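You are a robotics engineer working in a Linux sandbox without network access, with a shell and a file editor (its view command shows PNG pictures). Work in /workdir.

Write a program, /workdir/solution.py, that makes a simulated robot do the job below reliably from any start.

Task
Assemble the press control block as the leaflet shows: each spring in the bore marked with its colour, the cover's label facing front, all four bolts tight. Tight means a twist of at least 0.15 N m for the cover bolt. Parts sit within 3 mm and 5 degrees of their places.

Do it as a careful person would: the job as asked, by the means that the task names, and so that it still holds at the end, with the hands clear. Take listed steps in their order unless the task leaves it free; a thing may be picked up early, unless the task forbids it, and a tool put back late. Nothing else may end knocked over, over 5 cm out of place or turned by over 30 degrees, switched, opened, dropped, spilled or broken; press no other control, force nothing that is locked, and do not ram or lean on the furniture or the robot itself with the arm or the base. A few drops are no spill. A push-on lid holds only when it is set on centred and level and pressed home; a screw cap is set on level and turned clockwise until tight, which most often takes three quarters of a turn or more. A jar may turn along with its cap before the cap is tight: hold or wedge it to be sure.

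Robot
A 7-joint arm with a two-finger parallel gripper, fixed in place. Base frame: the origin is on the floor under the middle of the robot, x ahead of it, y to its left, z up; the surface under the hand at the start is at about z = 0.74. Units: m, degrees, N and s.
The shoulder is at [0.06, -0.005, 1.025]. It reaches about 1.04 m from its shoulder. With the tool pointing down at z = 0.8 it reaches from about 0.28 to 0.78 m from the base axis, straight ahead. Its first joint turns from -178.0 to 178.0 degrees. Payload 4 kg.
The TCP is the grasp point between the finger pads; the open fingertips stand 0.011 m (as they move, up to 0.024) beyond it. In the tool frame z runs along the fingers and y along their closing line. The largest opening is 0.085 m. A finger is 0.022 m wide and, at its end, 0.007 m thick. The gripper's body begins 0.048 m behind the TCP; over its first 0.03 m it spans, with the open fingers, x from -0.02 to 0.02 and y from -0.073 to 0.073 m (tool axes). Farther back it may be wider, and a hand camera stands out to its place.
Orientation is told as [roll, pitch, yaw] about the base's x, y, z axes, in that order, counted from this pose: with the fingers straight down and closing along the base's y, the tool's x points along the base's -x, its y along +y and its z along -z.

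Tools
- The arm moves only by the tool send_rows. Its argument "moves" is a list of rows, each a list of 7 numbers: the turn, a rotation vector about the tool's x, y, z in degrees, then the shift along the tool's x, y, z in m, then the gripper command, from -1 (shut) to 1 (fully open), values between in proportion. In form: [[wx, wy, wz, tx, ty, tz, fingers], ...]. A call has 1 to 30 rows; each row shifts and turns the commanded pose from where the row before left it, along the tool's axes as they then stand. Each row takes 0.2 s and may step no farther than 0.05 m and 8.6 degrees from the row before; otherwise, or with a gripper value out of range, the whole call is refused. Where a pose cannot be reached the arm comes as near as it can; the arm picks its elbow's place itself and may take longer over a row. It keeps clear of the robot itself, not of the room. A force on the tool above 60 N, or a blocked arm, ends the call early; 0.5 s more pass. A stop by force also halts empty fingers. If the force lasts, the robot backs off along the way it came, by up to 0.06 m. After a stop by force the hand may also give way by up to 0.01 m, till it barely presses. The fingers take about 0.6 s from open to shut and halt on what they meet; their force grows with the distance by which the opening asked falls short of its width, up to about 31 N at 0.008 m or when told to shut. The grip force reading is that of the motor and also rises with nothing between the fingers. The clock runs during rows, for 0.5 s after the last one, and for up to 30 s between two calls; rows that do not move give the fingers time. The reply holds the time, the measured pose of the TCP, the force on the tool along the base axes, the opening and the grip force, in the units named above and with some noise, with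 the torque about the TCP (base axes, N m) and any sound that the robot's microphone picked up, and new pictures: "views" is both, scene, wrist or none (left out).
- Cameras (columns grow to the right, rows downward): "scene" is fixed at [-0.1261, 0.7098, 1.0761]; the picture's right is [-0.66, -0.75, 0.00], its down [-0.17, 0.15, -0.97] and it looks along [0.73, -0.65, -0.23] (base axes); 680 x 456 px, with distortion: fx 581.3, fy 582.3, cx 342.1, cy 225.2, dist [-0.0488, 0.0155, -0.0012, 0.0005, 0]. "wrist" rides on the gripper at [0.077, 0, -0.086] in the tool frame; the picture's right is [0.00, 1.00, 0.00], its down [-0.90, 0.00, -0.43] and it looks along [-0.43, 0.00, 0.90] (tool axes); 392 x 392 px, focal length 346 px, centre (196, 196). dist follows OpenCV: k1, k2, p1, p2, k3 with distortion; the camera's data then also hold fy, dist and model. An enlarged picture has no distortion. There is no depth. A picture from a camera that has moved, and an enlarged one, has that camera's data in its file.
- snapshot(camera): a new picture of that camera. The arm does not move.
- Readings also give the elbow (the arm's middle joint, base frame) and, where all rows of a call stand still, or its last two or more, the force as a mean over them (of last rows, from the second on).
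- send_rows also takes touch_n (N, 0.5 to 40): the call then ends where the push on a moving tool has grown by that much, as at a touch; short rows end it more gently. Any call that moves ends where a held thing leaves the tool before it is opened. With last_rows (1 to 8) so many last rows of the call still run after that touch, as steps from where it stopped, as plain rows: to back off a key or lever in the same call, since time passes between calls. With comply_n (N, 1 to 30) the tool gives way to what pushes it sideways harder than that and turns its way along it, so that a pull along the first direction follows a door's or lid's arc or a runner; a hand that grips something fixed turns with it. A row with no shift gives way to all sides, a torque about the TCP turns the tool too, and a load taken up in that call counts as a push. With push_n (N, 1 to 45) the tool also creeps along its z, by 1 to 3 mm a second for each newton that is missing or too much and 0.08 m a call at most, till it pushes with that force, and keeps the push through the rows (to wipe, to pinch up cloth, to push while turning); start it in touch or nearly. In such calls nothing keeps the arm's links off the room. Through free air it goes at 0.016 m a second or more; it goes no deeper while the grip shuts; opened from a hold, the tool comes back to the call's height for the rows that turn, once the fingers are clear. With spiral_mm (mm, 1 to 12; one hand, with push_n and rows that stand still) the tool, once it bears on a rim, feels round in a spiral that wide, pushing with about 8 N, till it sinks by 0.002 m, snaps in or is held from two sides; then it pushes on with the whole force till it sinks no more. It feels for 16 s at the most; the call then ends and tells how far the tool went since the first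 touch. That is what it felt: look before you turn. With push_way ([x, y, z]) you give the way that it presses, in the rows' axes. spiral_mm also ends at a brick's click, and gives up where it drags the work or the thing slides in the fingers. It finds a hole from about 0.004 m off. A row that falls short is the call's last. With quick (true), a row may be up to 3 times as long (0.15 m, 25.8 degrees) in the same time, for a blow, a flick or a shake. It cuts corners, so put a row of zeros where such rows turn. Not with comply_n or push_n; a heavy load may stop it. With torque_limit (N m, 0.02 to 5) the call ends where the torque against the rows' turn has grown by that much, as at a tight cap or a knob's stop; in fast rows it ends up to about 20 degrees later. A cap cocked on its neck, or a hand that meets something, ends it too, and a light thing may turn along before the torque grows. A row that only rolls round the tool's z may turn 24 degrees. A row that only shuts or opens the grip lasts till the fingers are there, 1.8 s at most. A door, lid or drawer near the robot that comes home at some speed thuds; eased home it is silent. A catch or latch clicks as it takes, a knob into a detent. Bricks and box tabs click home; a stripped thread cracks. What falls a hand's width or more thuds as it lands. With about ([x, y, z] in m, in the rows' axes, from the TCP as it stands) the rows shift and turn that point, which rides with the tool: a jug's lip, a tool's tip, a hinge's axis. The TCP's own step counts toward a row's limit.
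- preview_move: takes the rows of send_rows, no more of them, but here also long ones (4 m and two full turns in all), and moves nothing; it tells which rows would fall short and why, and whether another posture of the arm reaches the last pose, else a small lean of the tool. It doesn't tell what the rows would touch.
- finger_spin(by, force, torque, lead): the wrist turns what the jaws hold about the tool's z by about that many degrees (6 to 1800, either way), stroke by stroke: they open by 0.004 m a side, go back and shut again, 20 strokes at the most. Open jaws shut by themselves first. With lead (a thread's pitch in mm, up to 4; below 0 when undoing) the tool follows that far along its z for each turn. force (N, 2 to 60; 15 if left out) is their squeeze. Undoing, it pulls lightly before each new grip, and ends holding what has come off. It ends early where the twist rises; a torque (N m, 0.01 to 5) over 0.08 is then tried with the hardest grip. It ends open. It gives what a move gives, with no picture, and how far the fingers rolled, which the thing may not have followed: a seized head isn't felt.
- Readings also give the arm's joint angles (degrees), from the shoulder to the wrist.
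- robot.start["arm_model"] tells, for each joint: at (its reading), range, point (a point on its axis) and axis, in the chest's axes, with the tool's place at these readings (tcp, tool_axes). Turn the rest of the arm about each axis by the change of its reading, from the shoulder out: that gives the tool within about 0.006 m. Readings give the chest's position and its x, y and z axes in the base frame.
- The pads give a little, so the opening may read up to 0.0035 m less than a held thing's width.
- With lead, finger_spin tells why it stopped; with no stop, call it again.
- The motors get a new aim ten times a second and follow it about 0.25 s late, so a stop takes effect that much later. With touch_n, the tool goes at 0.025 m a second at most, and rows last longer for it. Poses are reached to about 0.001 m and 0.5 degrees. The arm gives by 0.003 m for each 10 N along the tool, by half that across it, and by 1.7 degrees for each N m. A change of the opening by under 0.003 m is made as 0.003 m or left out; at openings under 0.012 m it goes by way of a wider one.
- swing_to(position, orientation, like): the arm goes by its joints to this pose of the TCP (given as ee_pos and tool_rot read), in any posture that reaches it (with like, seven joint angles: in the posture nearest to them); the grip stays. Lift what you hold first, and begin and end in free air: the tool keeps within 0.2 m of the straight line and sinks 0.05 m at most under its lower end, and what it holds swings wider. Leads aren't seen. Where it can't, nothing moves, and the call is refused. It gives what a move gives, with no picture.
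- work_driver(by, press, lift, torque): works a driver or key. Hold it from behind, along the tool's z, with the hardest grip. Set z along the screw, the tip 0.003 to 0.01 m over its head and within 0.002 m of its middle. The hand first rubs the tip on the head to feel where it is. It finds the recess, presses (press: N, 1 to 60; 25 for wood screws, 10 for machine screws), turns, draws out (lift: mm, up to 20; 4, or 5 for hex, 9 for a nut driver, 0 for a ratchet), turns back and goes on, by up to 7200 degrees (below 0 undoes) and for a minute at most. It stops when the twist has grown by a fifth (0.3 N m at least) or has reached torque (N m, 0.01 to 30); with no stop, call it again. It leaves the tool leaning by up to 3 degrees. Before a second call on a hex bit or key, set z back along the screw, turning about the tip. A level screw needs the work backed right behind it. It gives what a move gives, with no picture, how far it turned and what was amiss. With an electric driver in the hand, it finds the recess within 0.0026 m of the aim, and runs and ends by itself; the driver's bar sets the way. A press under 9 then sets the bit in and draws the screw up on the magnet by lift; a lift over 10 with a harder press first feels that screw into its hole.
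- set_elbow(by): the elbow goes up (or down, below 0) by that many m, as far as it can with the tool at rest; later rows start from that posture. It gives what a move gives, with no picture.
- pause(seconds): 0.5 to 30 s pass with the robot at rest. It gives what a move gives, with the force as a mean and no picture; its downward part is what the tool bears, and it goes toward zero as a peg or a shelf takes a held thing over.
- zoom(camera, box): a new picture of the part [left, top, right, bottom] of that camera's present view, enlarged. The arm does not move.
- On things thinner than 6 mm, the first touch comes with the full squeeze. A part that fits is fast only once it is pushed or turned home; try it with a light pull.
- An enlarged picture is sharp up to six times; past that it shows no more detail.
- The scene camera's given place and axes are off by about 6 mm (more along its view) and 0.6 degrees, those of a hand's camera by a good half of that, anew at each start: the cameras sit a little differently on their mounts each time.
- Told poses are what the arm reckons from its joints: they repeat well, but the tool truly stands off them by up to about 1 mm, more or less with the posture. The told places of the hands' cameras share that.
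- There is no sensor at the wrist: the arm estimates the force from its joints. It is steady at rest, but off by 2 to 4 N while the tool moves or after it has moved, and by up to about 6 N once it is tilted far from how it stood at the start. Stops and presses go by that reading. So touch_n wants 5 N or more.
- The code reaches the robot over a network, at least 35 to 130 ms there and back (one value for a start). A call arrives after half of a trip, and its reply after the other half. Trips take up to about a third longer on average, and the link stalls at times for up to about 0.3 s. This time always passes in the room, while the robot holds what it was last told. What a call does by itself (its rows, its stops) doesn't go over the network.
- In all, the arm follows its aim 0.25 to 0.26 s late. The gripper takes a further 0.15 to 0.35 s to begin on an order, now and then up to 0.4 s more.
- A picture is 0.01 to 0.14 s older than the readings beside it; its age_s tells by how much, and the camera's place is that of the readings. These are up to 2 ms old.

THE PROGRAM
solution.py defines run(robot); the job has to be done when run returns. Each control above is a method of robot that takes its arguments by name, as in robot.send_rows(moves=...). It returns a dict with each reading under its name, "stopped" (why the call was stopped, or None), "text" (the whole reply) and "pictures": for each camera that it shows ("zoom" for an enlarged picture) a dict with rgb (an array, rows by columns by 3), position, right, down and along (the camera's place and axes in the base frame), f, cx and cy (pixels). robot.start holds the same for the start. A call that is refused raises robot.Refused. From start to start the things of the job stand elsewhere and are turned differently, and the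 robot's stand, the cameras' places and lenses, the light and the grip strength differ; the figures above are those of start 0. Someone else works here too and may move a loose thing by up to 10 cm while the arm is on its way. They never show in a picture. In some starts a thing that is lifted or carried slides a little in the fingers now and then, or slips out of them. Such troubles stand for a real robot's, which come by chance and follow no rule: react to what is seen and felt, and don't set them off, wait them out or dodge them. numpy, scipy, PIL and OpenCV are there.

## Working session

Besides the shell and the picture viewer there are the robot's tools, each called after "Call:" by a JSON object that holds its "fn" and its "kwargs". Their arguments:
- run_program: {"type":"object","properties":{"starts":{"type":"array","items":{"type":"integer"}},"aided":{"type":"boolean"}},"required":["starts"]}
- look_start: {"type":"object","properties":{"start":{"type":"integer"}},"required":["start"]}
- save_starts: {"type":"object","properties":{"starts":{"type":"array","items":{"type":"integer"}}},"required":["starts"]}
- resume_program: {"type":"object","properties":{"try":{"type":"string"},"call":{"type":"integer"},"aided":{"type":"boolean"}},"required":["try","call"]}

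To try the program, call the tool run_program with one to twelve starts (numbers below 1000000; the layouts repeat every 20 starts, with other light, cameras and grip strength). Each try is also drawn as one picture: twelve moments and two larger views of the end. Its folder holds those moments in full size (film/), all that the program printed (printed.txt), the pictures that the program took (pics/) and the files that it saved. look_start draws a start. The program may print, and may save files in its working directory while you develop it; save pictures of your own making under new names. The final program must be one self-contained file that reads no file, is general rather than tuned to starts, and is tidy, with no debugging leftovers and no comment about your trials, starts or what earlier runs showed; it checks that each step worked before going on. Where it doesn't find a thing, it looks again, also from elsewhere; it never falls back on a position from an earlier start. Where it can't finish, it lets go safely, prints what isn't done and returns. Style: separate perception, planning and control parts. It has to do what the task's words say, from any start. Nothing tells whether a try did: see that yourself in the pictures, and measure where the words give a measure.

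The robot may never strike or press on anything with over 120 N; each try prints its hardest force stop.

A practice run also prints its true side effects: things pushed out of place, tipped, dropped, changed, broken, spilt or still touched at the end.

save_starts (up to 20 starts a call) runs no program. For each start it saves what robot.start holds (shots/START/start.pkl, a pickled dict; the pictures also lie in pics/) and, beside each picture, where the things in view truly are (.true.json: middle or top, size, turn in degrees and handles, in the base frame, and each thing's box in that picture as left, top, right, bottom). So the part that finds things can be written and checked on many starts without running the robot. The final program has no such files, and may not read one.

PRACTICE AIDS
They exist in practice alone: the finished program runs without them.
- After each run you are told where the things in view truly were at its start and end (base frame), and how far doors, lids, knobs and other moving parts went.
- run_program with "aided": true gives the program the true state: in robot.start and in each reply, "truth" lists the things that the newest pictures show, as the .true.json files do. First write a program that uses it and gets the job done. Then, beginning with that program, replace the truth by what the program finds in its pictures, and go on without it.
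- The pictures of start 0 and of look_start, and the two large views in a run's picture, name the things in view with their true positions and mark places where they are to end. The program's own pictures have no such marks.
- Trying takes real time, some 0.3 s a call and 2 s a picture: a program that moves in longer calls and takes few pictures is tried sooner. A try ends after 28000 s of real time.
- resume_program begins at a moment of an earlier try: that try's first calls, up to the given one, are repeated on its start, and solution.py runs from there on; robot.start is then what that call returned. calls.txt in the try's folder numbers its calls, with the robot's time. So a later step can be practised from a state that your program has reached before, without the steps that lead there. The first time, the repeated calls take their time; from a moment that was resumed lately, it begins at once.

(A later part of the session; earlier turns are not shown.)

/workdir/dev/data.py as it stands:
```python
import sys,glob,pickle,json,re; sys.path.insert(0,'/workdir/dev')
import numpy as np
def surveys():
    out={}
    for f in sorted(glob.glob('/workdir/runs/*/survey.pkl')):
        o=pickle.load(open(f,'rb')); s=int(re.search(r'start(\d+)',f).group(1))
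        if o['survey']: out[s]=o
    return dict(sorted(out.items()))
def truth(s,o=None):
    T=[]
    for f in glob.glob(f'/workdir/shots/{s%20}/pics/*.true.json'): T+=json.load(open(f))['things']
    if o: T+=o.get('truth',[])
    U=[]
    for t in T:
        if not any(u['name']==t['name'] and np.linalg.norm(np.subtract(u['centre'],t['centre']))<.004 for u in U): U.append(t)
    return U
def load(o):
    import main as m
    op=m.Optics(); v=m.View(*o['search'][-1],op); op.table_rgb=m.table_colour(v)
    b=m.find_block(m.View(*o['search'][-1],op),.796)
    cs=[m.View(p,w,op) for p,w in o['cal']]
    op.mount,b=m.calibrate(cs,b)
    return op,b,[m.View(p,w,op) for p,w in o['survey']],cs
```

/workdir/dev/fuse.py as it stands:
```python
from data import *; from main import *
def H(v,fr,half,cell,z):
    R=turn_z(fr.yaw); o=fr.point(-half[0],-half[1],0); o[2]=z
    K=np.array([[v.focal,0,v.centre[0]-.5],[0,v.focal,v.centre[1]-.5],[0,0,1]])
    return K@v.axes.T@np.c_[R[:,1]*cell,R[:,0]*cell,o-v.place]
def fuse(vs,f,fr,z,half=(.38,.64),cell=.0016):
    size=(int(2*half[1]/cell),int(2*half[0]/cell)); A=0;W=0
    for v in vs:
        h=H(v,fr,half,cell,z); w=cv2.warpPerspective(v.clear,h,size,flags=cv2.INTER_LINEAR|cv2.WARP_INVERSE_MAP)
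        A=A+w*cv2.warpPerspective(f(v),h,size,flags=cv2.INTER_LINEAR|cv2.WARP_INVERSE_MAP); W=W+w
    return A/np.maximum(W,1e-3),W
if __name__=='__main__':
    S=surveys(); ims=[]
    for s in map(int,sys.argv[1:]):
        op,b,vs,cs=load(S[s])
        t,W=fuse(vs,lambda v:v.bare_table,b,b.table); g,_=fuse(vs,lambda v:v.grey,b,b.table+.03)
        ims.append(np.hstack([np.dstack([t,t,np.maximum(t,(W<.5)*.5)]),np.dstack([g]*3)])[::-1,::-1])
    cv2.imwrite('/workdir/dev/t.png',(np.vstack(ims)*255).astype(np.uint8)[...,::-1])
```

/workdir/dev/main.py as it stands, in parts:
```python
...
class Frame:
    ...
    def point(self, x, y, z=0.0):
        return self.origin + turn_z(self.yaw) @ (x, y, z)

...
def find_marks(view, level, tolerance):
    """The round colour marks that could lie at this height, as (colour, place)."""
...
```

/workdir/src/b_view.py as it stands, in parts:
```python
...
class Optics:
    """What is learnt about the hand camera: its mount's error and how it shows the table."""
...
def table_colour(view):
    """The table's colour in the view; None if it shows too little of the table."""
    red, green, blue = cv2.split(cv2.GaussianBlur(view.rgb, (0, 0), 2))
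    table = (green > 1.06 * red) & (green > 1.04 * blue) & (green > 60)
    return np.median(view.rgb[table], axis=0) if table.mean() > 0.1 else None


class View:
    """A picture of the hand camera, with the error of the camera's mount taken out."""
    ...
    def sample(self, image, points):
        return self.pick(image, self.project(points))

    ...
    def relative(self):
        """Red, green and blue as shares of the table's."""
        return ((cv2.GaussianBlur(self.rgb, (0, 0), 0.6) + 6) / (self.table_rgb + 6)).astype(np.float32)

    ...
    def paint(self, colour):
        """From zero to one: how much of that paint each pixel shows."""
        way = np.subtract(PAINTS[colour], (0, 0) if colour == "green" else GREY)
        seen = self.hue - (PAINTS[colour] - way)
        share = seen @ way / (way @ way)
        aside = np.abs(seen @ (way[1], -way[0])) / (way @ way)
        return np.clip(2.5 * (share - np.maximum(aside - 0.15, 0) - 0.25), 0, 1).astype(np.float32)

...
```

View /workdir/dev/t.png

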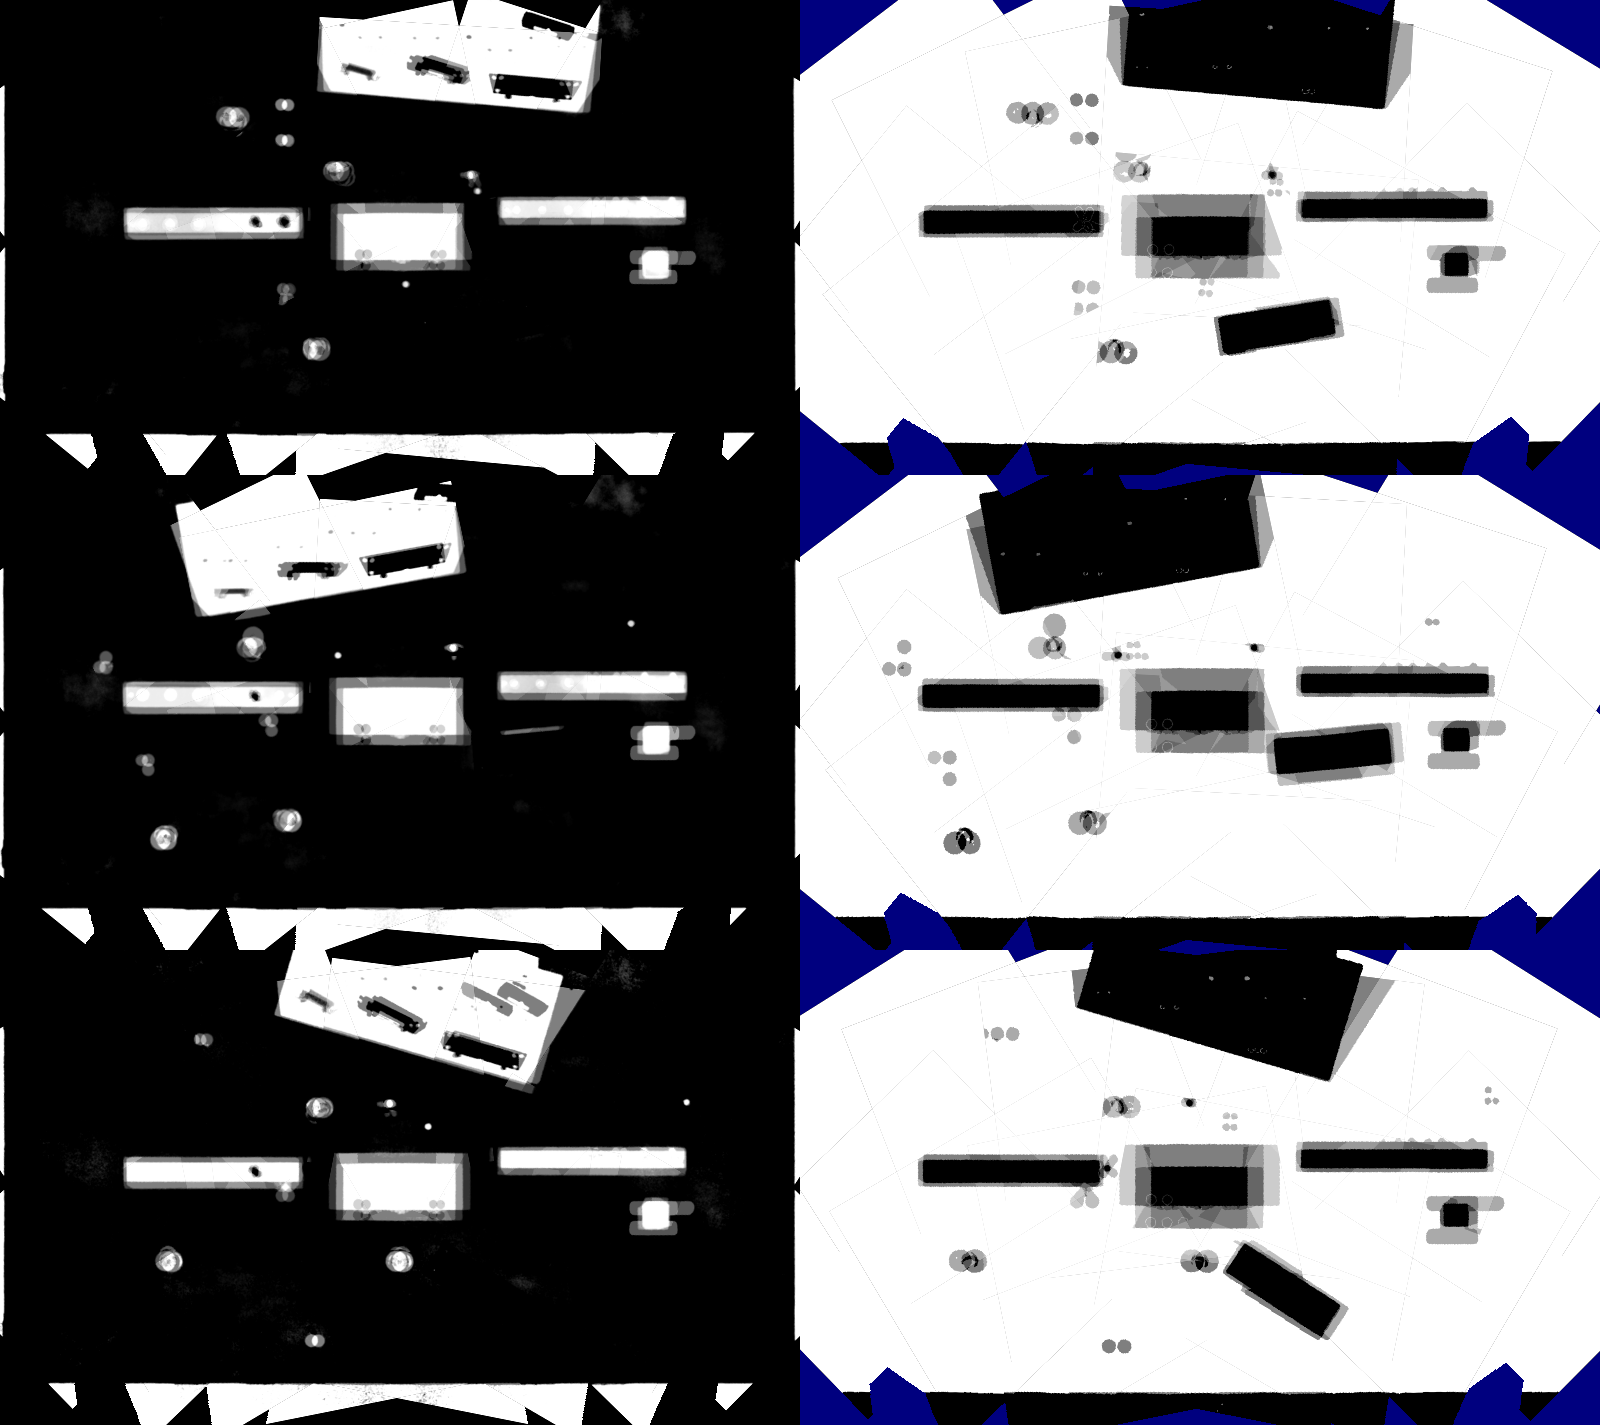

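Call:
{"fn": "run_program", "kwargs": {"starts": [8,10,11,12,13,14,15,16,17,18], "aided": true}}

```text
start 8: the program ran to its end; ended at 73 s after 54 calls; force stops 0; side effects: none; picture: runs/018_start8/film.png
truly, at the start (base frame, m): valve cage middle [0.387, 0.285, 0.767], turned 139.0 degrees; hollow poppet middle [0.464, 0.42, 0.767], turned -42.0 degrees; green poppet spring middle [0.605, 0.335, 0.766], turned -90.0 degrees; valve cage middle [0.742, 0.383, 0.767], turned 144.0 degrees; hollow poppet middle [0.743, 0.452, 0.767], turned 40.0 degrees; red poppet spring middle [0.605, 0.427, 0.766], turned -90.0 degrees; valve cage middle [0.481, 0.24, 0.767], turned 133.0 degrees; hollow poppet middle [0.378, 0.419, 0.767], turned -22.0 degrees; blue poppet spring middle [0.605, 0.381, 0.766], turned -90.0 degrees; dowel pin middle [0.6, 0.009, 0.755], turned -46.0 degrees; dowel pin middle [0.474, -0.027, 0.755], turned 169.0 degrees; brass orifice middle [0.488, -0.082, 0.752], turned -172.0 degrees; blue control cover middle [0.559, -0.113, 0.756], turned -83.0 degrees; cover bolt middle [0.625, -0.16, 0.771], turned -90.0 degrees; cover bolt middle [0.625, -0.202, 0.771], turned -90.0 degrees; cover bolt middle [0.625, -0.244, 0.771], turned -90.0 degrees
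truly, at the end (base frame, m): valve cage middle [0.387, 0.285, 0.767], turned 139.0 degrees; hollow poppet middle [0.464, 0.42, 0.767], turned -42.0 degrees; green poppet spring middle [0.605, 0.335, 0.766], turned -90.0 degrees; valve cage middle [0.742, 0.383, 0.767], turned 144.0 degrees; hollow poppet middle [0.743, 0.452, 0.767], turned 40.0 degrees; red poppet spring middle [0.605, 0.427, 0.766], turned -90.0 degrees; valve cage middle [0.481, 0.24, 0.767], turned 133.0 degrees; hollow poppet middle [0.378, 0.419, 0.767], turned -22.0 degrees; blue poppet spring middle [0.605, 0.381, 0.766], turned -90.0 degrees; dowel pin middle [0.6, 0.009, 0.755], turned -46.0 degrees; dowel pin middle [0.474, -0.027, 0.755], turned 169.0 degrees; brass orifice middle [0.488, -0.082, 0.752], turned -172.0 degrees; blue control cover middle [0.559, -0.113, 0.756], turned -83.0 degrees; cover bolt middle [0.625, -0.16, 0.771], turned -90.0 degrees; cover bolt middle [0.625, -0.202, 0.771], turned -90.0 degrees; cover bolt middle [0.625, -0.244, 0.771], turned -90.0 degrees
[-2.1 -1.2  5.9 -2.  -1.5  5.9] [0.5808 0.1505 0.796 ] -0.38 {'green': 0.056, 'red': 0.0, 'blue': -0.056} 8 12 72.4 200 70

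start 10: the program ran to its end; ended at 52 s after 44 calls; force stops 0; side effects: none; picture: runs/018_start10/film.png
truly, at the start (base frame, m): valve cage middle [0.498, 0.19, 0.767], turned -52.0 degrees; hollow poppet middle [0.568, 0.539, 0.767], turned -42.0 degrees; green poppet spring middle [0.684, 0.178, 0.759], turned -160.0 degrees; valve cage middle [0.444, 0.356, 0.767], turned 46.0 degrees; hollow poppet middle [0.48, 0.083, 0.767], turned 124.0 degrees; red poppet spring middle [0.605, 0.327, 0.766], turned -90.0 degrees; valve cage middle [0.705, 0.321, 0.767], turned 6.0 degrees; hollow poppet middle [0.388, 0.324, 0.767], turned 2.0 degrees; blue poppet spring middle [0.605, 0.281, 0.766], turned -90.0 degrees; dowel pin middle [0.47, -0.08, 0.755], turned 89.0 degrees; dowel pin middle [0.709, -0.163, 0.755], turned -70.0 degrees; brass orifice middle [0.493, 0.008, 0.752], turned -127.0 degrees; blue control cover middle [0.505, -0.213, 0.756], turned 61.0 degrees; cover bolt middle [0.625, -0.26, 0.771], turned -90.0 degrees; cover bolt middle [0.625, -0.302, 0.771], turned -90.0 degrees; cover bolt middle [0.625, -0.344, 0.771], turned -90.0 degrees
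truly, at the end (base frame, m): valve cage middle [0.498, 0.19, 0.767], turned -52.0 degrees; hollow poppet middle [0.568, 0.539, 0.767], turned -42.0 degrees; green poppet spring middle [0.684, 0.178, 0.759], turned -160.0 degrees; valve cage middle [0.444, 0.356, 0.767], turned 46.0 degrees; hollow poppet middle [0.48, 0.083, 0.767], turned 124.0 degrees; red poppet spring middle [0.605, 0.327, 0.766], turned -90.0 degrees; valve cage middle [0.705, 0.321, 0.767], turned 6.0 degrees; hollow poppet middle [0.388, 0.324, 0.767], turned 2.0 degrees; blue poppet spring middle [0.605, 0.281, 0.766], turned -90.0 degrees; dowel pin middle [0.47, -0.08, 0.755], turned 89.0 degrees; brass orifice middle [0.493, 0.008, 0.752], turned -127.0 degrees; blue control cover middle [0.505, -0.213, 0.756], turned 61.0 degrees; cover bolt middle [0.625, -0.26, 0.771], turned -90.0 degrees; cover bolt middle [0.625, -0.302, 0.771], turned -90.0 degrees; cover bolt middle [0.625, -0.344, 0.771], turned -90.0 degrees; cover bolt middle [0.625, -0.386, 0.771], turned -90.0 degrees
[ 0.2 -4.7 -0.7 -0.5  0.8 -1.7] [0.5801 0.049  0.7961] -0.17 {'green': 0.056, 'red': 0.0, 'blue': -0.056} 8 12 52.2 97 34

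start 11: the program ran to its end; ended at 53 s after 44 calls; force stops 0; side effects: none; picture: runs/018_start11/film.png
truly, at the start (base frame, m): valve cage middle [0.701, 0.081, 0.767], turned 44.0 degrees; hollow poppet middle [0.65, 0.55, 0.767], turned 5.0 degrees; green poppet spring middle [0.605, 0.285, 0.766], turned -90.0 degrees; valve cage middle [0.503, 0.128, 0.767], turned -90.0 degrees; hollow poppet middle [0.38, 0.088, 0.767], turned 11.0 degrees; red poppet spring middle [0.605, 0.377, 0.766], turned -90.0 degrees; valve cage middle [0.336, 0.206, 0.767], turned -111.0 degrees; hollow poppet middle [0.45, 0.407, 0.767], turned 91.0 degrees; blue poppet spring middle [0.605, 0.331, 0.766], turned -90.0 degrees; dowel pin middle [0.661, -0.165, 0.755], turned 74.0 degrees; dowel pin middle [0.692, -0.074, 0.755], turned 67.0 degrees; brass orifice middle [0.71, 0.031, 0.752], turned -174.0 degrees; blue control cover middle [0.534, -0.131, 0.756], turned -109.0 degrees; cover bolt middle [0.625, -0.21, 0.771], turned -90.0 degrees; cover bolt middle [0.625, -0.252, 0.771], turned -90.0 degrees; cover bolt middle [0.625, -0.294, 0.771], turned -90.0 degrees
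truly, at the end (base frame, m): valve cage middle [0.701, 0.081, 0.767], turned 44.0 degrees; hollow poppet middle [0.65, 0.55, 0.767], turned 5.0 degrees; green poppet spring middle [0.605, 0.285, 0.766], turned -90.0 degrees; valve cage middle [0.503, 0.128, 0.767], turned -90.0 degrees; hollow poppet middle [0.38, 0.088, 0.767], turned 11.0 degrees; red poppet spring middle [0.605, 0.377, 0.766], turned -90.0 degrees; valve cage middle [0.336, 0.206, 0.767], turned -111.0 degrees; hollow poppet middle [0.45, 0.407, 0.767], turned 91.0 degrees; blue poppet spring middle [0.605, 0.331, 0.766], turned -90.0 degrees; dowel pin middle [0.661, -0.165, 0.755], turned 74.0 degrees; dowel pin middle [0.692, -0.074, 0.755], turned 67.0 degrees; brass orifice middle [0.71, 0.031, 0.752], turned -174.0 degrees; blue control cover middle [0.534, -0.131, 0.756], turned -109.0 degrees; cover bolt middle [0.625, -0.21, 0.771], turned -90.0 degrees; cover bolt middle [0.625, -0.252, 0.771], turned -90.0 degrees; cover bolt middle [0.625, -0.294, 0.771], turned -90.0 degrees
[ 0.5 -1.7 -4.6  6.7  2.4  0.3] [0.5796 0.1006 0.7956] 0.04 {'green': 0.056, 'red': 0.0, 'blue': -0.056} 8 12 53.2 158 54

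start 12: the program ran to its end; ended at 51 s after 44 calls; force stops 0; side effects: none; picture: runs/018_start12/film.png
truly, at the start (base frame, m): valve cage middle [0.739, 0.388, 0.767], turned -3.0 degrees; hollow poppet middle [0.542, 0.254, 0.767], turned -85.0 degrees; green poppet spring middle [0.605, 0.235, 0.766], turned -90.0 degrees; valve cage middle [0.681, 0.079, 0.767], turned 129.0 degrees; hollow poppet middle [0.539, 0.176, 0.767], turned -176.0 degrees; red poppet spring middle [0.605, 0.327, 0.766], turned -90.0 degrees; valve cage middle [0.743, 0.447, 0.767], turned -110.0 degrees; hollow poppet middle [0.495, 0.199, 0.767], turned 152.0 degrees; blue poppet spring middle [0.605, 0.281, 0.766], turned -90.0 degrees; dowel pin middle [0.498, 0.035, 0.755], turned 150.0 degrees; dowel pin middle [0.594, -0.35, 0.755], turned 38.0 degrees; brass orifice middle [0.709, -0.064, 0.752], turned -85.0 degrees; blue control cover middle [0.482, -0.172, 0.756], turned -62.0 degrees; cover bolt middle [0.625, -0.26, 0.771], turned -90.0 degrees; cover bolt middle [0.625, -0.302, 0.771], turned -90.0 degrees; cover bolt middle [0.625, -0.344, 0.771], turned -90.0 degrees
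truly, at the end (base frame, m): valve cage middle [0.739, 0.388, 0.767], turned -3.0 degrees; hollow poppet middle [0.542, 0.254, 0.767], turned -85.0 degrees; green poppet spring middle [0.605, 0.235, 0.766], turned -90.0 degrees; valve cage middle [0.681, 0.079, 0.767], turned 129.0 degrees; hollow poppet middle [0.539, 0.176, 0.767], turned -176.0 degrees; red poppet spring middle [0.605, 0.327, 0.766], turned -90.0 degrees; valve cage middle [0.743, 0.447, 0.767], turned -110.0 degrees; hollow poppet middle [0.495, 0.199, 0.767], turned 152.0 degrees; blue poppet spring middle [0.605, 0.281, 0.766], turned -90.0 degrees; dowel pin middle [0.498, 0.035, 0.755], turned 150.0 degrees; dowel pin middle [0.594, -0.35, 0.755], turned 38.0 degrees; brass orifice middle [0.709, -0.064, 0.752], turned -85.0 degrees; blue control cover middle [0.482, -0.172, 0.756], turned -62.0 degrees; cover bolt middle [0.625, -0.26, 0.771], turned -90.0 degrees; cover bolt middle [0.625, -0.302, 0.771], turned -90.0 degrees; cover bolt middle [0.625, -0.344, 0.771], turned -90.0 degrees
[ 2.9 -1.1 -9.2  4.8  0.3  1.7] [0.5799 0.0497 0.796 ] -0.15 {'green': 0.056, 'red': 0.0, 'blue': -0.056} 8 12 51.1 125 47

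start 13: the program ran to its end; ended at 54 s after 44 calls; force stops 0; side effects: none; picture: runs/018_start13/film.png
truly, at the start (base frame, m): valve cage middle [0.509, 0.221, 0.767], turned 16.0 degrees; hollow poppet middle [0.656, 0.165, 0.767], turned 132.0 degrees; green poppet spring middle [0.605, 0.135, 0.766], turned -90.0 degrees; valve cage middle [0.666, -0.035, 0.767], turned 150.0 degrees; hollow poppet middle [0.666, 0.114, 0.767], turned -109.0 degrees; red poppet spring middle [0.605, 0.227, 0.766], turned -90.0 degrees; valve cage middle [0.678, 0.47, 0.767], turned -164.0 degrees; hollow poppet middle [0.352, 0.196, 0.767], turned 145.0 degrees; blue poppet spring middle [0.605, 0.181, 0.766], turned -90.0 degrees; dowel pin middle [0.503, -0.069, 0.755], turned 13.0 degrees; dowel pin middle [0.688, -0.096, 0.755], turned 177.0 degrees; brass orifice middle [0.667, -0.317, 0.752], turned 99.0 degrees; blue control cover middle [0.443, -0.31, 0.756], turned -153.0 degrees; cover bolt middle [0.625, -0.36, 0.771], turned -90.0 degrees; cover bolt middle [0.625, -0.402, 0.771], turned -90.0 degrees; cover bolt middle [0.625, -0.444, 0.771], turned -90.0 degrees
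truly, at the end (base frame, m): valve cage middle [0.509, 0.221, 0.767], turned 16.0 degrees; hollow poppet middle [0.656, 0.165, 0.767], turned 132.0 degrees; green poppet spring middle [0.605, 0.135, 0.766], turned -90.0 degrees; valve cage middle [0.666, -0.035, 0.767], turned 150.0 degrees; hollow poppet middle [0.666, 0.114, 0.767], turned -109.0 degrees; red poppet spring middle [0.605, 0.227, 0.766], turned -90.0 degrees; valve cage middle [0.678, 0.47, 0.767], turned -164.0 degrees; hollow poppet middle [0.352, 0.196, 0.767], turned 145.0 degrees; blue poppet spring middle [0.605, 0.181, 0.766], turned -90.0 degrees; dowel pin middle [0.503, -0.069, 0.755], turned 13.0 degrees; dowel pin middle [0.688, -0.096, 0.755], turned 177.0 degrees; brass orifice middle [0.667, -0.317, 0.752], turned 99.0 degrees; blue control cover middle [0.443, -0.31, 0.756], turned -153.0 degrees; cover bolt middle [0.625, -0.36, 0.771], turned -90.0 degrees; cover bolt middle [0.625, -0.402, 0.771], turned -90.0 degrees; cover bolt middle [0.625, -0.444, 0.771], turned -90.0 degrees
[-3.5  3.7  0.1 -3.2  4.7 -1.9] [ 0.5788 -0.0497  0.796 ] -0.2 {'green': 0.056, 'red': 0.0, 'blue': -0.056} 8 12 54.1 134 51

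start 14: the program ran to its end; ended at 51 s after 44 calls; force stops 0; side effects: none; picture: runs/018_start14/film.png
truly, at the start (base frame, m): valve cage middle [0.689, 0.15, 0.767], turned -140.0 degrees; hollow poppet middle [0.745, 0.555, 0.767], turned 119.0 degrees; green poppet spring middle [0.605, 0.335, 0.766], turned -90.0 degrees; valve cage middle [0.545, 0.541, 0.767], turned 156.0 degrees; hollow poppet middle [0.67, 0.427, 0.767], turned -101.0 degrees; red poppet spring middle [0.605, 0.427, 0.766], turned -90.0 degrees; valve cage middle [0.68, 0.26, 0.767], turned -45.0 degrees; hollow poppet middle [0.398, 0.411, 0.767], turned -83.0 degrees; blue poppet spring middle [0.605, 0.381, 0.766], turned -90.0 degrees; dowel pin middle [0.679, -0.059, 0.755], turned -163.0 degrees; dowel pin middle [0.492, 0.08, 0.755], turned -35.0 degrees; brass orifice middle [0.44, 0.091, 0.752], turned 110.0 degrees; blue control cover middle [0.558, -0.064, 0.756], turned -98.0 degrees; cover bolt middle [0.625, -0.16, 0.771], turned -90.0 degrees; cover bolt middle [0.625, -0.202, 0.771], turned -90.0 degrees; cover bolt middle [0.625, -0.244, 0.771], turned -90.0 degrees
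truly, at the end (base frame, m): valve cage middle [0.689, 0.15, 0.767], turned -140.0 degrees; hollow poppet middle [0.745, 0.555, 0.767], turned 119.0 degrees; green poppet spring middle [0.605, 0.335, 0.766], turned -90.0 degrees; valve cage middle [0.545, 0.541, 0.767], turned 156.0 degrees; hollow poppet middle [0.67, 0.427, 0.767], turned -101.0 degrees; red poppet spring middle [0.605, 0.427, 0.766], turned -90.0 degrees; valve cage middle [0.68, 0.26, 0.767], turned -45.0 degrees; hollow poppet middle [0.398, 0.411, 0.767], turned -83.0 degrees; blue poppet spring middle [0.605, 0.381, 0.766], turned -90.0 degrees; dowel pin middle [0.679, -0.059, 0.755], turned -163.0 degrees; dowel pin middle [0.492, 0.08, 0.755], turned -35.0 degrees; brass orifice middle [0.44, 0.091, 0.752], turned 110.0 degrees; blue control cover middle [0.558, -0.064, 0.756], turned -98.0 degrees; cover bolt middle [0.625, -0.16, 0.771], turned -90.0 degrees; cover bolt middle [0.625, -0.202, 0.771], turned -90.0 degrees; cover bolt middle [0.625, -0.244, 0.771], turned -90.0 degrees
[-5.   0.2 -1.5  0.  -0.   3.1] [0.5799 0.1491 0.7959] 0.22 {'green': 0.056, 'red': 0.0, 'blue': -0.056} 8 12 50.7 141 52

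start 15: the program ran to its end; ended at 52 s after 44 calls; force stops 0; side effects: none; picture: runs/018_start15/film.png
truly, at the start (base frame, m): valve cage middle [0.673, 0.487, 0.767], turned -133.0 degrees; hollow poppet middle [0.345, 0.26, 0.767], turned 147.0 degrees; green poppet spring middle [0.549, 0.336, 0.759], turned -58.0 degrees; valve cage middle [0.463, 0.059, 0.767], turned -35.0 degrees; hollow poppet middle [0.424, 0.349, 0.767], turned 30.0 degrees; red poppet spring middle [0.605, 0.427, 0.766], turned -90.0 degrees; valve cage middle [0.463, 0.243, 0.767], turned -127.0 degrees; hollow poppet middle [0.687, 0.185, 0.767], turned 52.0 degrees; blue poppet spring middle [0.605, 0.381, 0.766], turned -90.0 degrees; dowel pin middle [0.718, -0.249, 0.755], turned 56.0 degrees; dowel pin middle [0.574, -0.37, 0.755], turned 5.0 degrees; brass orifice middle [0.674, -0.003, 0.752], turned -152.0 degrees; blue control cover middle [0.419, -0.076, 0.756], turned -99.0 degrees; cover bolt middle [0.625, -0.16, 0.771], turned -90.0 degrees; cover bolt middle [0.625, -0.202, 0.771], turned -90.0 degrees; cover bolt middle [0.625, -0.244, 0.771], turned -90.0 degrees
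truly, at the end (base frame, m): valve cage middle [0.673, 0.487, 0.767], turned -133.0 degrees; hollow poppet middle [0.345, 0.26, 0.767], turned 147.0 degrees; green poppet spring middle [0.549, 0.336, 0.759], turned -58.0 degrees; valve cage middle [0.463, 0.059, 0.767], turned -35.0 degrees; hollow poppet middle [0.424, 0.349, 0.767], turned 30.0 degrees; red poppet spring middle [0.605, 0.427, 0.766], turned -90.0 degrees; valve cage middle [0.463, 0.243, 0.767], turned -127.0 degrees; hollow poppet middle [0.687, 0.185, 0.767], turned 52.0 degrees; blue poppet spring middle [0.605, 0.381, 0.766], turned -90.0 degrees; dowel pin middle [0.718, -0.249, 0.755], turned 56.0 degrees; dowel pin middle [0.574, -0.37, 0.755], turned 5.0 degrees; brass orifice middle [0.674, -0.003, 0.752], turned -152.0 degrees; blue control cover middle [0.419, -0.076, 0.756], turned -99.0 degrees; cover bolt middle [0.625, -0.16, 0.771], turned -90.0 degrees; cover bolt middle [0.625, -0.202, 0.771], turned -90.0 degrees; cover bolt middle [0.625, -0.244, 0.771], turned -90.0 degrees
[ 0.3 -2.4 -6.8 -2.6 -0.2  5.1] [0.5803 0.1517 0.7962] -0.32 {'green': 0.056, 'red': 0.0, 'blue': -0.056} 8 12 52.1 99 29

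start 16: the program ran to its end; ended at 53 s after 44 calls; force stops 0; side effects: none; picture: runs/018_start16/film.png
truly, at the start (base frame, m): valve cage middle [0.478, 0.466, 0.767], turned -14.0 degrees; hollow poppet middle [0.457, 0.53, 0.767], turned -1.0 degrees; green poppet spring middle [0.7, 0.155, 0.759], turned -105.0 degrees; valve cage middle [0.543, 0.218, 0.767], turned 90.0 degrees; hollow poppet middle [0.699, 0.229, 0.767], turned 75.0 degrees; red poppet spring middle [0.655, 0.427, 0.766], turned -90.0 degrees; valve cage middle [0.449, 0.252, 0.767], turned -114.0 degrees; hollow poppet middle [0.804, 0.426, 0.767], turned 61.0 degrees; blue poppet spring middle [0.655, 0.381, 0.766], turned -90.0 degrees; dowel pin middle [0.724, 0.191, 0.755], turned 157.0 degrees; dowel pin middle [0.713, -0.096, 0.755], turned 105.0 degrees; brass orifice middle [0.524, 0.039, 0.752], turned 127.0 degrees; blue control cover middle [0.502, -0.104, 0.756], turned -55.0 degrees; cover bolt middle [0.675, -0.16, 0.771], turned -90.0 degrees; cover bolt middle [0.675, -0.202, 0.771], turned -90.0 degrees; cover bolt middle [0.675, -0.244, 0.771], turned -90.0 degrees
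truly, at the end (base frame, m): valve cage middle [0.478, 0.466, 0.767], turned -14.0 degrees; hollow poppet middle [0.457, 0.53, 0.767], turned -1.0 degrees; green poppet spring middle [0.7, 0.155, 0.759], turned -105.0 degrees; valve cage middle [0.543, 0.218, 0.767], turned 90.0 degrees; hollow poppet middle [0.699, 0.229, 0.767], turned 75.0 degrees; red poppet spring middle [0.655, 0.427, 0.766], turned -90.0 degrees; valve cage middle [0.449, 0.252, 0.767], turned -114.0 degrees; hollow poppet middle [0.804, 0.426, 0.767], turned 61.0 degrees; blue poppet spring middle [0.655, 0.381, 0.766], turned -90.0 degrees; dowel pin middle [0.724, 0.191, 0.755], turned 157.0 degrees; dowel pin middle [0.713, -0.096, 0.755], turned 105.0 degrees; brass orifice middle [0.524, 0.039, 0.752], turned 127.0 degrees; blue control cover middle [0.502, -0.104, 0.756], turned -55.0 degrees; cover bolt middle [0.675, -0.16, 0.771], turned -90.0 degrees; cover bolt middle [0.675, -0.202, 0.771], turned -90.0 degrees; cover bolt middle [0.675, -0.244, 0.771], turned -90.0 degrees
[ 3.5  0.1  4.6 -4.8  4.   2.7] [0.631  0.1507 0.7956] -0.17 {'green': 0.056, 'red': 0.0, 'blue': -0.056} 8 12 52.9 133 48

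start 17: the program ran to its end; ended at 52 s after 44 calls; force stops 0; side effects: none; picture: runs/018_start17/film.png
truly, at the start (base frame, m): valve cage middle [0.675, 0.045, 0.767], turned -72.0 degrees; hollow poppet middle [0.316, 0.403, 0.767], turned -105.0 degrees; green poppet spring middle [0.605, 0.235, 0.766], turned -90.0 degrees; valve cage middle [0.521, 0.208, 0.767], turned -60.0 degrees; hollow poppet middle [0.638, 0.531, 0.767], turned 132.0 degrees; red poppet spring middle [0.605, 0.327, 0.766], turned -90.0 degrees; valve cage middle [0.489, 0.004, 0.767], turned -22.0 degrees; hollow poppet middle [0.66, 0.225, 0.767], turned -75.0 degrees; blue poppet spring middle [0.605, 0.281, 0.766], turned -90.0 degrees; dowel pin middle [0.698, -0.314, 0.755], turned -55.0 degrees; dowel pin middle [0.481, 0.09, 0.755], turned -161.0 degrees; brass orifice middle [0.484, -0.25, 0.752], turned 174.0 degrees; blue control cover middle [0.55, -0.167, 0.756], turned -98.0 degrees; cover bolt middle [0.625, -0.26, 0.771], turned -90.0 degrees; cover bolt middle [0.625, -0.302, 0.771], turned -90.0 degrees; cover bolt middle [0.625, -0.344, 0.771], turned -90.0 degrees
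truly, at the end (base frame, m): valve cage middle [0.675, 0.045, 0.767], turned -72.0 degrees; hollow poppet middle [0.316, 0.403, 0.767], turned -105.0 degrees; green poppet spring middle [0.605, 0.235, 0.766], turned -90.0 degrees; valve cage middle [0.521, 0.208, 0.767], turned -60.0 degrees; hollow poppet middle [0.638, 0.531, 0.767], turned 132.0 degrees; red poppet spring middle [0.605, 0.327, 0.766], turned -90.0 degrees; valve cage middle [0.489, 0.004, 0.767], turned -22.0 degrees; hollow poppet middle [0.66, 0.225, 0.767], turned -75.0 degrees; blue poppet spring middle [0.605, 0.281, 0.766], turned -90.0 degrees; dowel pin middle [0.698, -0.314, 0.755], turned -55.0 degrees; dowel pin middle [0.481, 0.09, 0.755], turned -161.0 degrees; brass orifice middle [0.484, -0.25, 0.752], turned 174.0 degrees; blue control cover middle [0.55, -0.167, 0.756], turned -98.0 degrees; cover bolt middle [0.625, -0.26, 0.771], turned -90.0 degrees; cover bolt middle [0.625, -0.302, 0.771], turned -90.0 degrees; cover bolt middle [0.625, -0.344, 0.771], turned -90.0 degrees
[ 2.9 -0.3  3.9 -3.9  3.6 -1.9] [0.5801 0.0502 0.7962] 0.24 {'green': 0.056, 'red': 0.0, 'blue': -0.056} 8 12 51.9 163 61

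start 18: the program ran to its end; ended at 52 s after 44 calls; force stops 0; side effects: none; picture: runs/018_start18/film.png
truly, at the start (base frame, m): valve cage middle [0.752, 0.422, 0.767], turned 22.0 degrees; hollow poppet middle [0.391, 0.034, 0.767], turned 161.0 degrees; green poppet spring middle [0.493, 0.14, 0.759], turned -27.0 degrees; valve cage middle [0.674, 0.179, 0.767], turned 166.0 degrees; hollow poppet middle [0.754, 0.282, 0.767], turned 92.0 degrees; red poppet spring middle [0.605, 0.277, 0.766], turned -90.0 degrees; valve cage middle [0.71, 0.339, 0.767], turned -177.0 degrees; hollow poppet middle [0.5, 0.419, 0.767], turned -20.0 degrees; blue poppet spring middle [0.605, 0.231, 0.766], turned -90.0 degrees; dowel pin middle [0.724, -0.136, 0.755], turned -19.0 degrees; dowel pin middle [0.526, -0.125, 0.755], turned 64.0 degrees; brass orifice middle [0.473, -0.166, 0.752], turned -88.0 degrees; blue control cover middle [0.527, -0.247, 0.756], turned -88.0 degrees; cover bolt middle [0.625, -0.31, 0.771], turned -90.0 degrees; cover bolt middle [0.625, -0.352, 0.771], turned -90.0 degrees; cover bolt middle [0.625, -0.394, 0.771], turned -90.0 degrees
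truly, at the end (base frame, m): valve cage middle [0.752, 0.422, 0.767], turned 22.0 degrees; hollow poppet middle [0.391, 0.034, 0.767], turned 161.0 degrees; green poppet spring middle [0.493, 0.14, 0.759], turned -27.0 degrees; valve cage middle [0.674, 0.179, 0.767], turned 166.0 degrees; hollow poppet middle [0.754, 0.282, 0.767], turned 92.0 degrees; red poppet spring middle [0.605, 0.277, 0.766], turned -90.0 degrees; valve cage middle [0.71, 0.339, 0.767], turned -177.0 degrees; hollow poppet middle [0.5, 0.419, 0.767], turned -20.0 degrees; blue poppet spring middle [0.605, 0.231, 0.766], turned -90.0 degrees; dowel pin middle [0.724, -0.136, 0.755], turned -19.0 degrees; dowel pin middle [0.526, -0.125, 0.755], turned 64.0 degrees; brass orifice middle [0.473, -0.166, 0.752], turned -88.0 degrees; blue control cover middle [0.527, -0.247, 0.756], turned -88.0 degrees; cover bolt middle [0.625, -0.31, 0.771], turned -90.0 degrees; cover bolt middle [0.625, -0.352, 0.771], turned -90.0 degrees; cover bolt middle [0.625, -0.394, 0.771], turned -90.0 degrees
[ 1.8  0.   0.5  1.2  7.5 -0.2] [0.5799 0.0013 0.7954] 0.32 {'green': 0.056, 'red': 0.0, 'blue': -0.056} 8 12 52.3 142 51
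```

```bash
cd /workdir; cd dev; python3 - <<'E'
from fuse import *
S=surveys(); op,b,vs,cs=load(S[3])
def var(x0,x1,y0,y1,z):
    P=np.array([[b.point(x,y,z-.056) for x in np.arange(x0,x1,.001)] for y in np.arange(y0,y1,.001)])
    L=[np.log(v.sample(v.rgb,P)[...,0]+10) for v in vs if v.sample(v.clear,P).min()>.9]
    L=[l-l.mean() for l in L]
    return np.var(L,axis=0).mean(),len(L)
for n,box in dict(rack1=(.015,.035,.305,.42),rack2=(.035,.055,-.29,-.17),stand=(-.06,-.03,-.425,-.395)).items():
    print(n,[(z,round(var(*box,z/1000)[0],3)) for z in range(12,40,2)])
for z in (.066,.070,.074,.078,.082):
    r,_=fuse(vs,lambda v:v.paint('red'),b,b.table+z); m=(r>.7).astype(np.uint8); c=max(cv2.findContours(m,0,1)[0],key=cv2.contourArea); print(z,np.array(cv2.minAreaRect(c)[1])*1.6)
g,_=fuse(vs,lambda v:(v.grey>.5)*(v.relative[...,0]>1.1).astype(np.float32),b,b.table+.02)
for c in cv2.findContours((g>.6).astype(np.uint8),0,1)[0]:
    if cv2.contourArea(c)>100: r=cv2.minAreaRect(c); print(np.array(r[0])*1.6-(640,380),np.array(r[1])*1.6,r[2])
E
```

```text
rack1 [(12, np.float32(0.025)), (14, np.float32(0.017)), (16, np.float32(0.01)), (18, np.float32(0.007)), (20, np.float32(0.008)), (22, np.float32(0.013)), (24, np.float32(0.019)), (26, np.float32(0.026)), (28, np.float32(0.029)), (30, np.float32(0.035)), (32, np.float32(0.041)), (34, np.float32(0.046)), (36, np.float32(0.052)), (38, np.float32(0.058))]
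rack2 [(12, np.float32(0.05)), (14, np.float32(0.045)), (16, np.float32(0.039)), (18, np.float32(0.033)), (20, np.float32(0.026)), (22, np.float32(0.021)), (24, np.float32(0.018)), (26, np.float32(0.019)), (28, np.float32(0.023)), (30, np.float32(0.028)), (32, np.float32(0.034)), (34, np.float32(0.04)), (36, np.float32(0.046)), (38, np.float32(0.05))]
stand [(12, np.float32(0.04)), (14, np.float32(0.039)), (16, np.float32(0.037)), (18, np.float32(0.036)), (20, np.float32(0.035)), (22, np.float32(0.033)), (24, np.float32(0.03)), (26, np.float32(0.026)), (28, np.float32(0.021)), (30, np.float32(0.017)), (32, np.float32(0.015)), (34, np.float32(0.013)), (36, np.float32(0.015)), (38, np.float32(0.018))]
0.066 [14.4 57.6]
0.07 [14.4 59.2]
0.074 [16.  60.8]
0.078 [12.8 60.8]
0.082 [ 9.6 60.8]
[-94.56289063 293.4859375 ] [440.67436523 173.60008545] 1.3169124126434326
[-310.4   44.8] [ 33.6 297.6] 90.0
[-638.4  134.4] [244.8   3.2] 90.0
[299.2  23.2] [ 38.4 281.6] 90.0
[ 0.92192383 -0.27175293] [ 73.60279541 130.48677979] 87.61405944824219
[-412.   -42.4] [44.8 49.6] 90.0
[-639.2 -127.2] [240.    1.6] 90.0
[-537.2 -329.2] [33.94112549 59.96265259] 45.0
[ 519.81181641 -331.15292053] [87.85610352 46.10116577] 39.09385681152344
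[ 362.4 -350.4] [59.2 94.4] 90.0
[ 232.  -350.4] [59.2 86.4] 90.0
[ 126.91274414 -348.14143677] [54.88609619 90.50927734] 81.7028579711914
[-217.6 -349.6] [ 60.8 192. ] 90.0
[-388.8 -348.8] [62.4 99.2] 90.0
```

```bash
cd /workdir; cd dev; python3 - <<'E'
from data import *; from main import *
o=surveys()[8]
ims=[]
for p,w in o['search'][:1]+o['search'][-1:]:
    op=Optics(); op.table_rgb=table_colour(View(p,w,op)); v=View(p,w,op); print(op.table_rgb,find_marks(v,.796,.25),find_marks(v,.796,.6))
    ims+=[v.rgb,np.dstack([v.paint(c) for c in ('red','green','blue')])*255,np.dstack([v.grey,v.bare_table,v.grey])*255]
cv2.imwrite('t.png',np.vstack([np.hstack(ims[:3]),np.hstack(ims[3:])]).astype(np.uint8)[...,::-1])
E
```

```text
[125. 149. 129.] [('red', array([0.54671576, 0.14782773, 0.796     ])), ('blue', array([0.54677493, 0.09106227, 0.796     ]))] [('green', array([0.54667389, 0.20468845, 0.796     ])), ('red', array([0.54671576, 0.14782773, 0.796     ])), ('blue', array([0.54677493, 0.09106227, 0.796     ]))]
[129. 154. 133.] [('green', array([0.54407781, 0.20554728, 0.796     ])), ('red', array([0.54398694, 0.14857374, 0.796     ])), ('blue', array([0.54402886, 0.09217374, 0.796     ]))] [('green', array([0.54407781, 0.20554728, 0.796     ])), ('red', array([0.54398694, 0.14857374, 0.796     ])), ('blue', array([0.54402886, 0.09217374, 0.796     ]))]
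```

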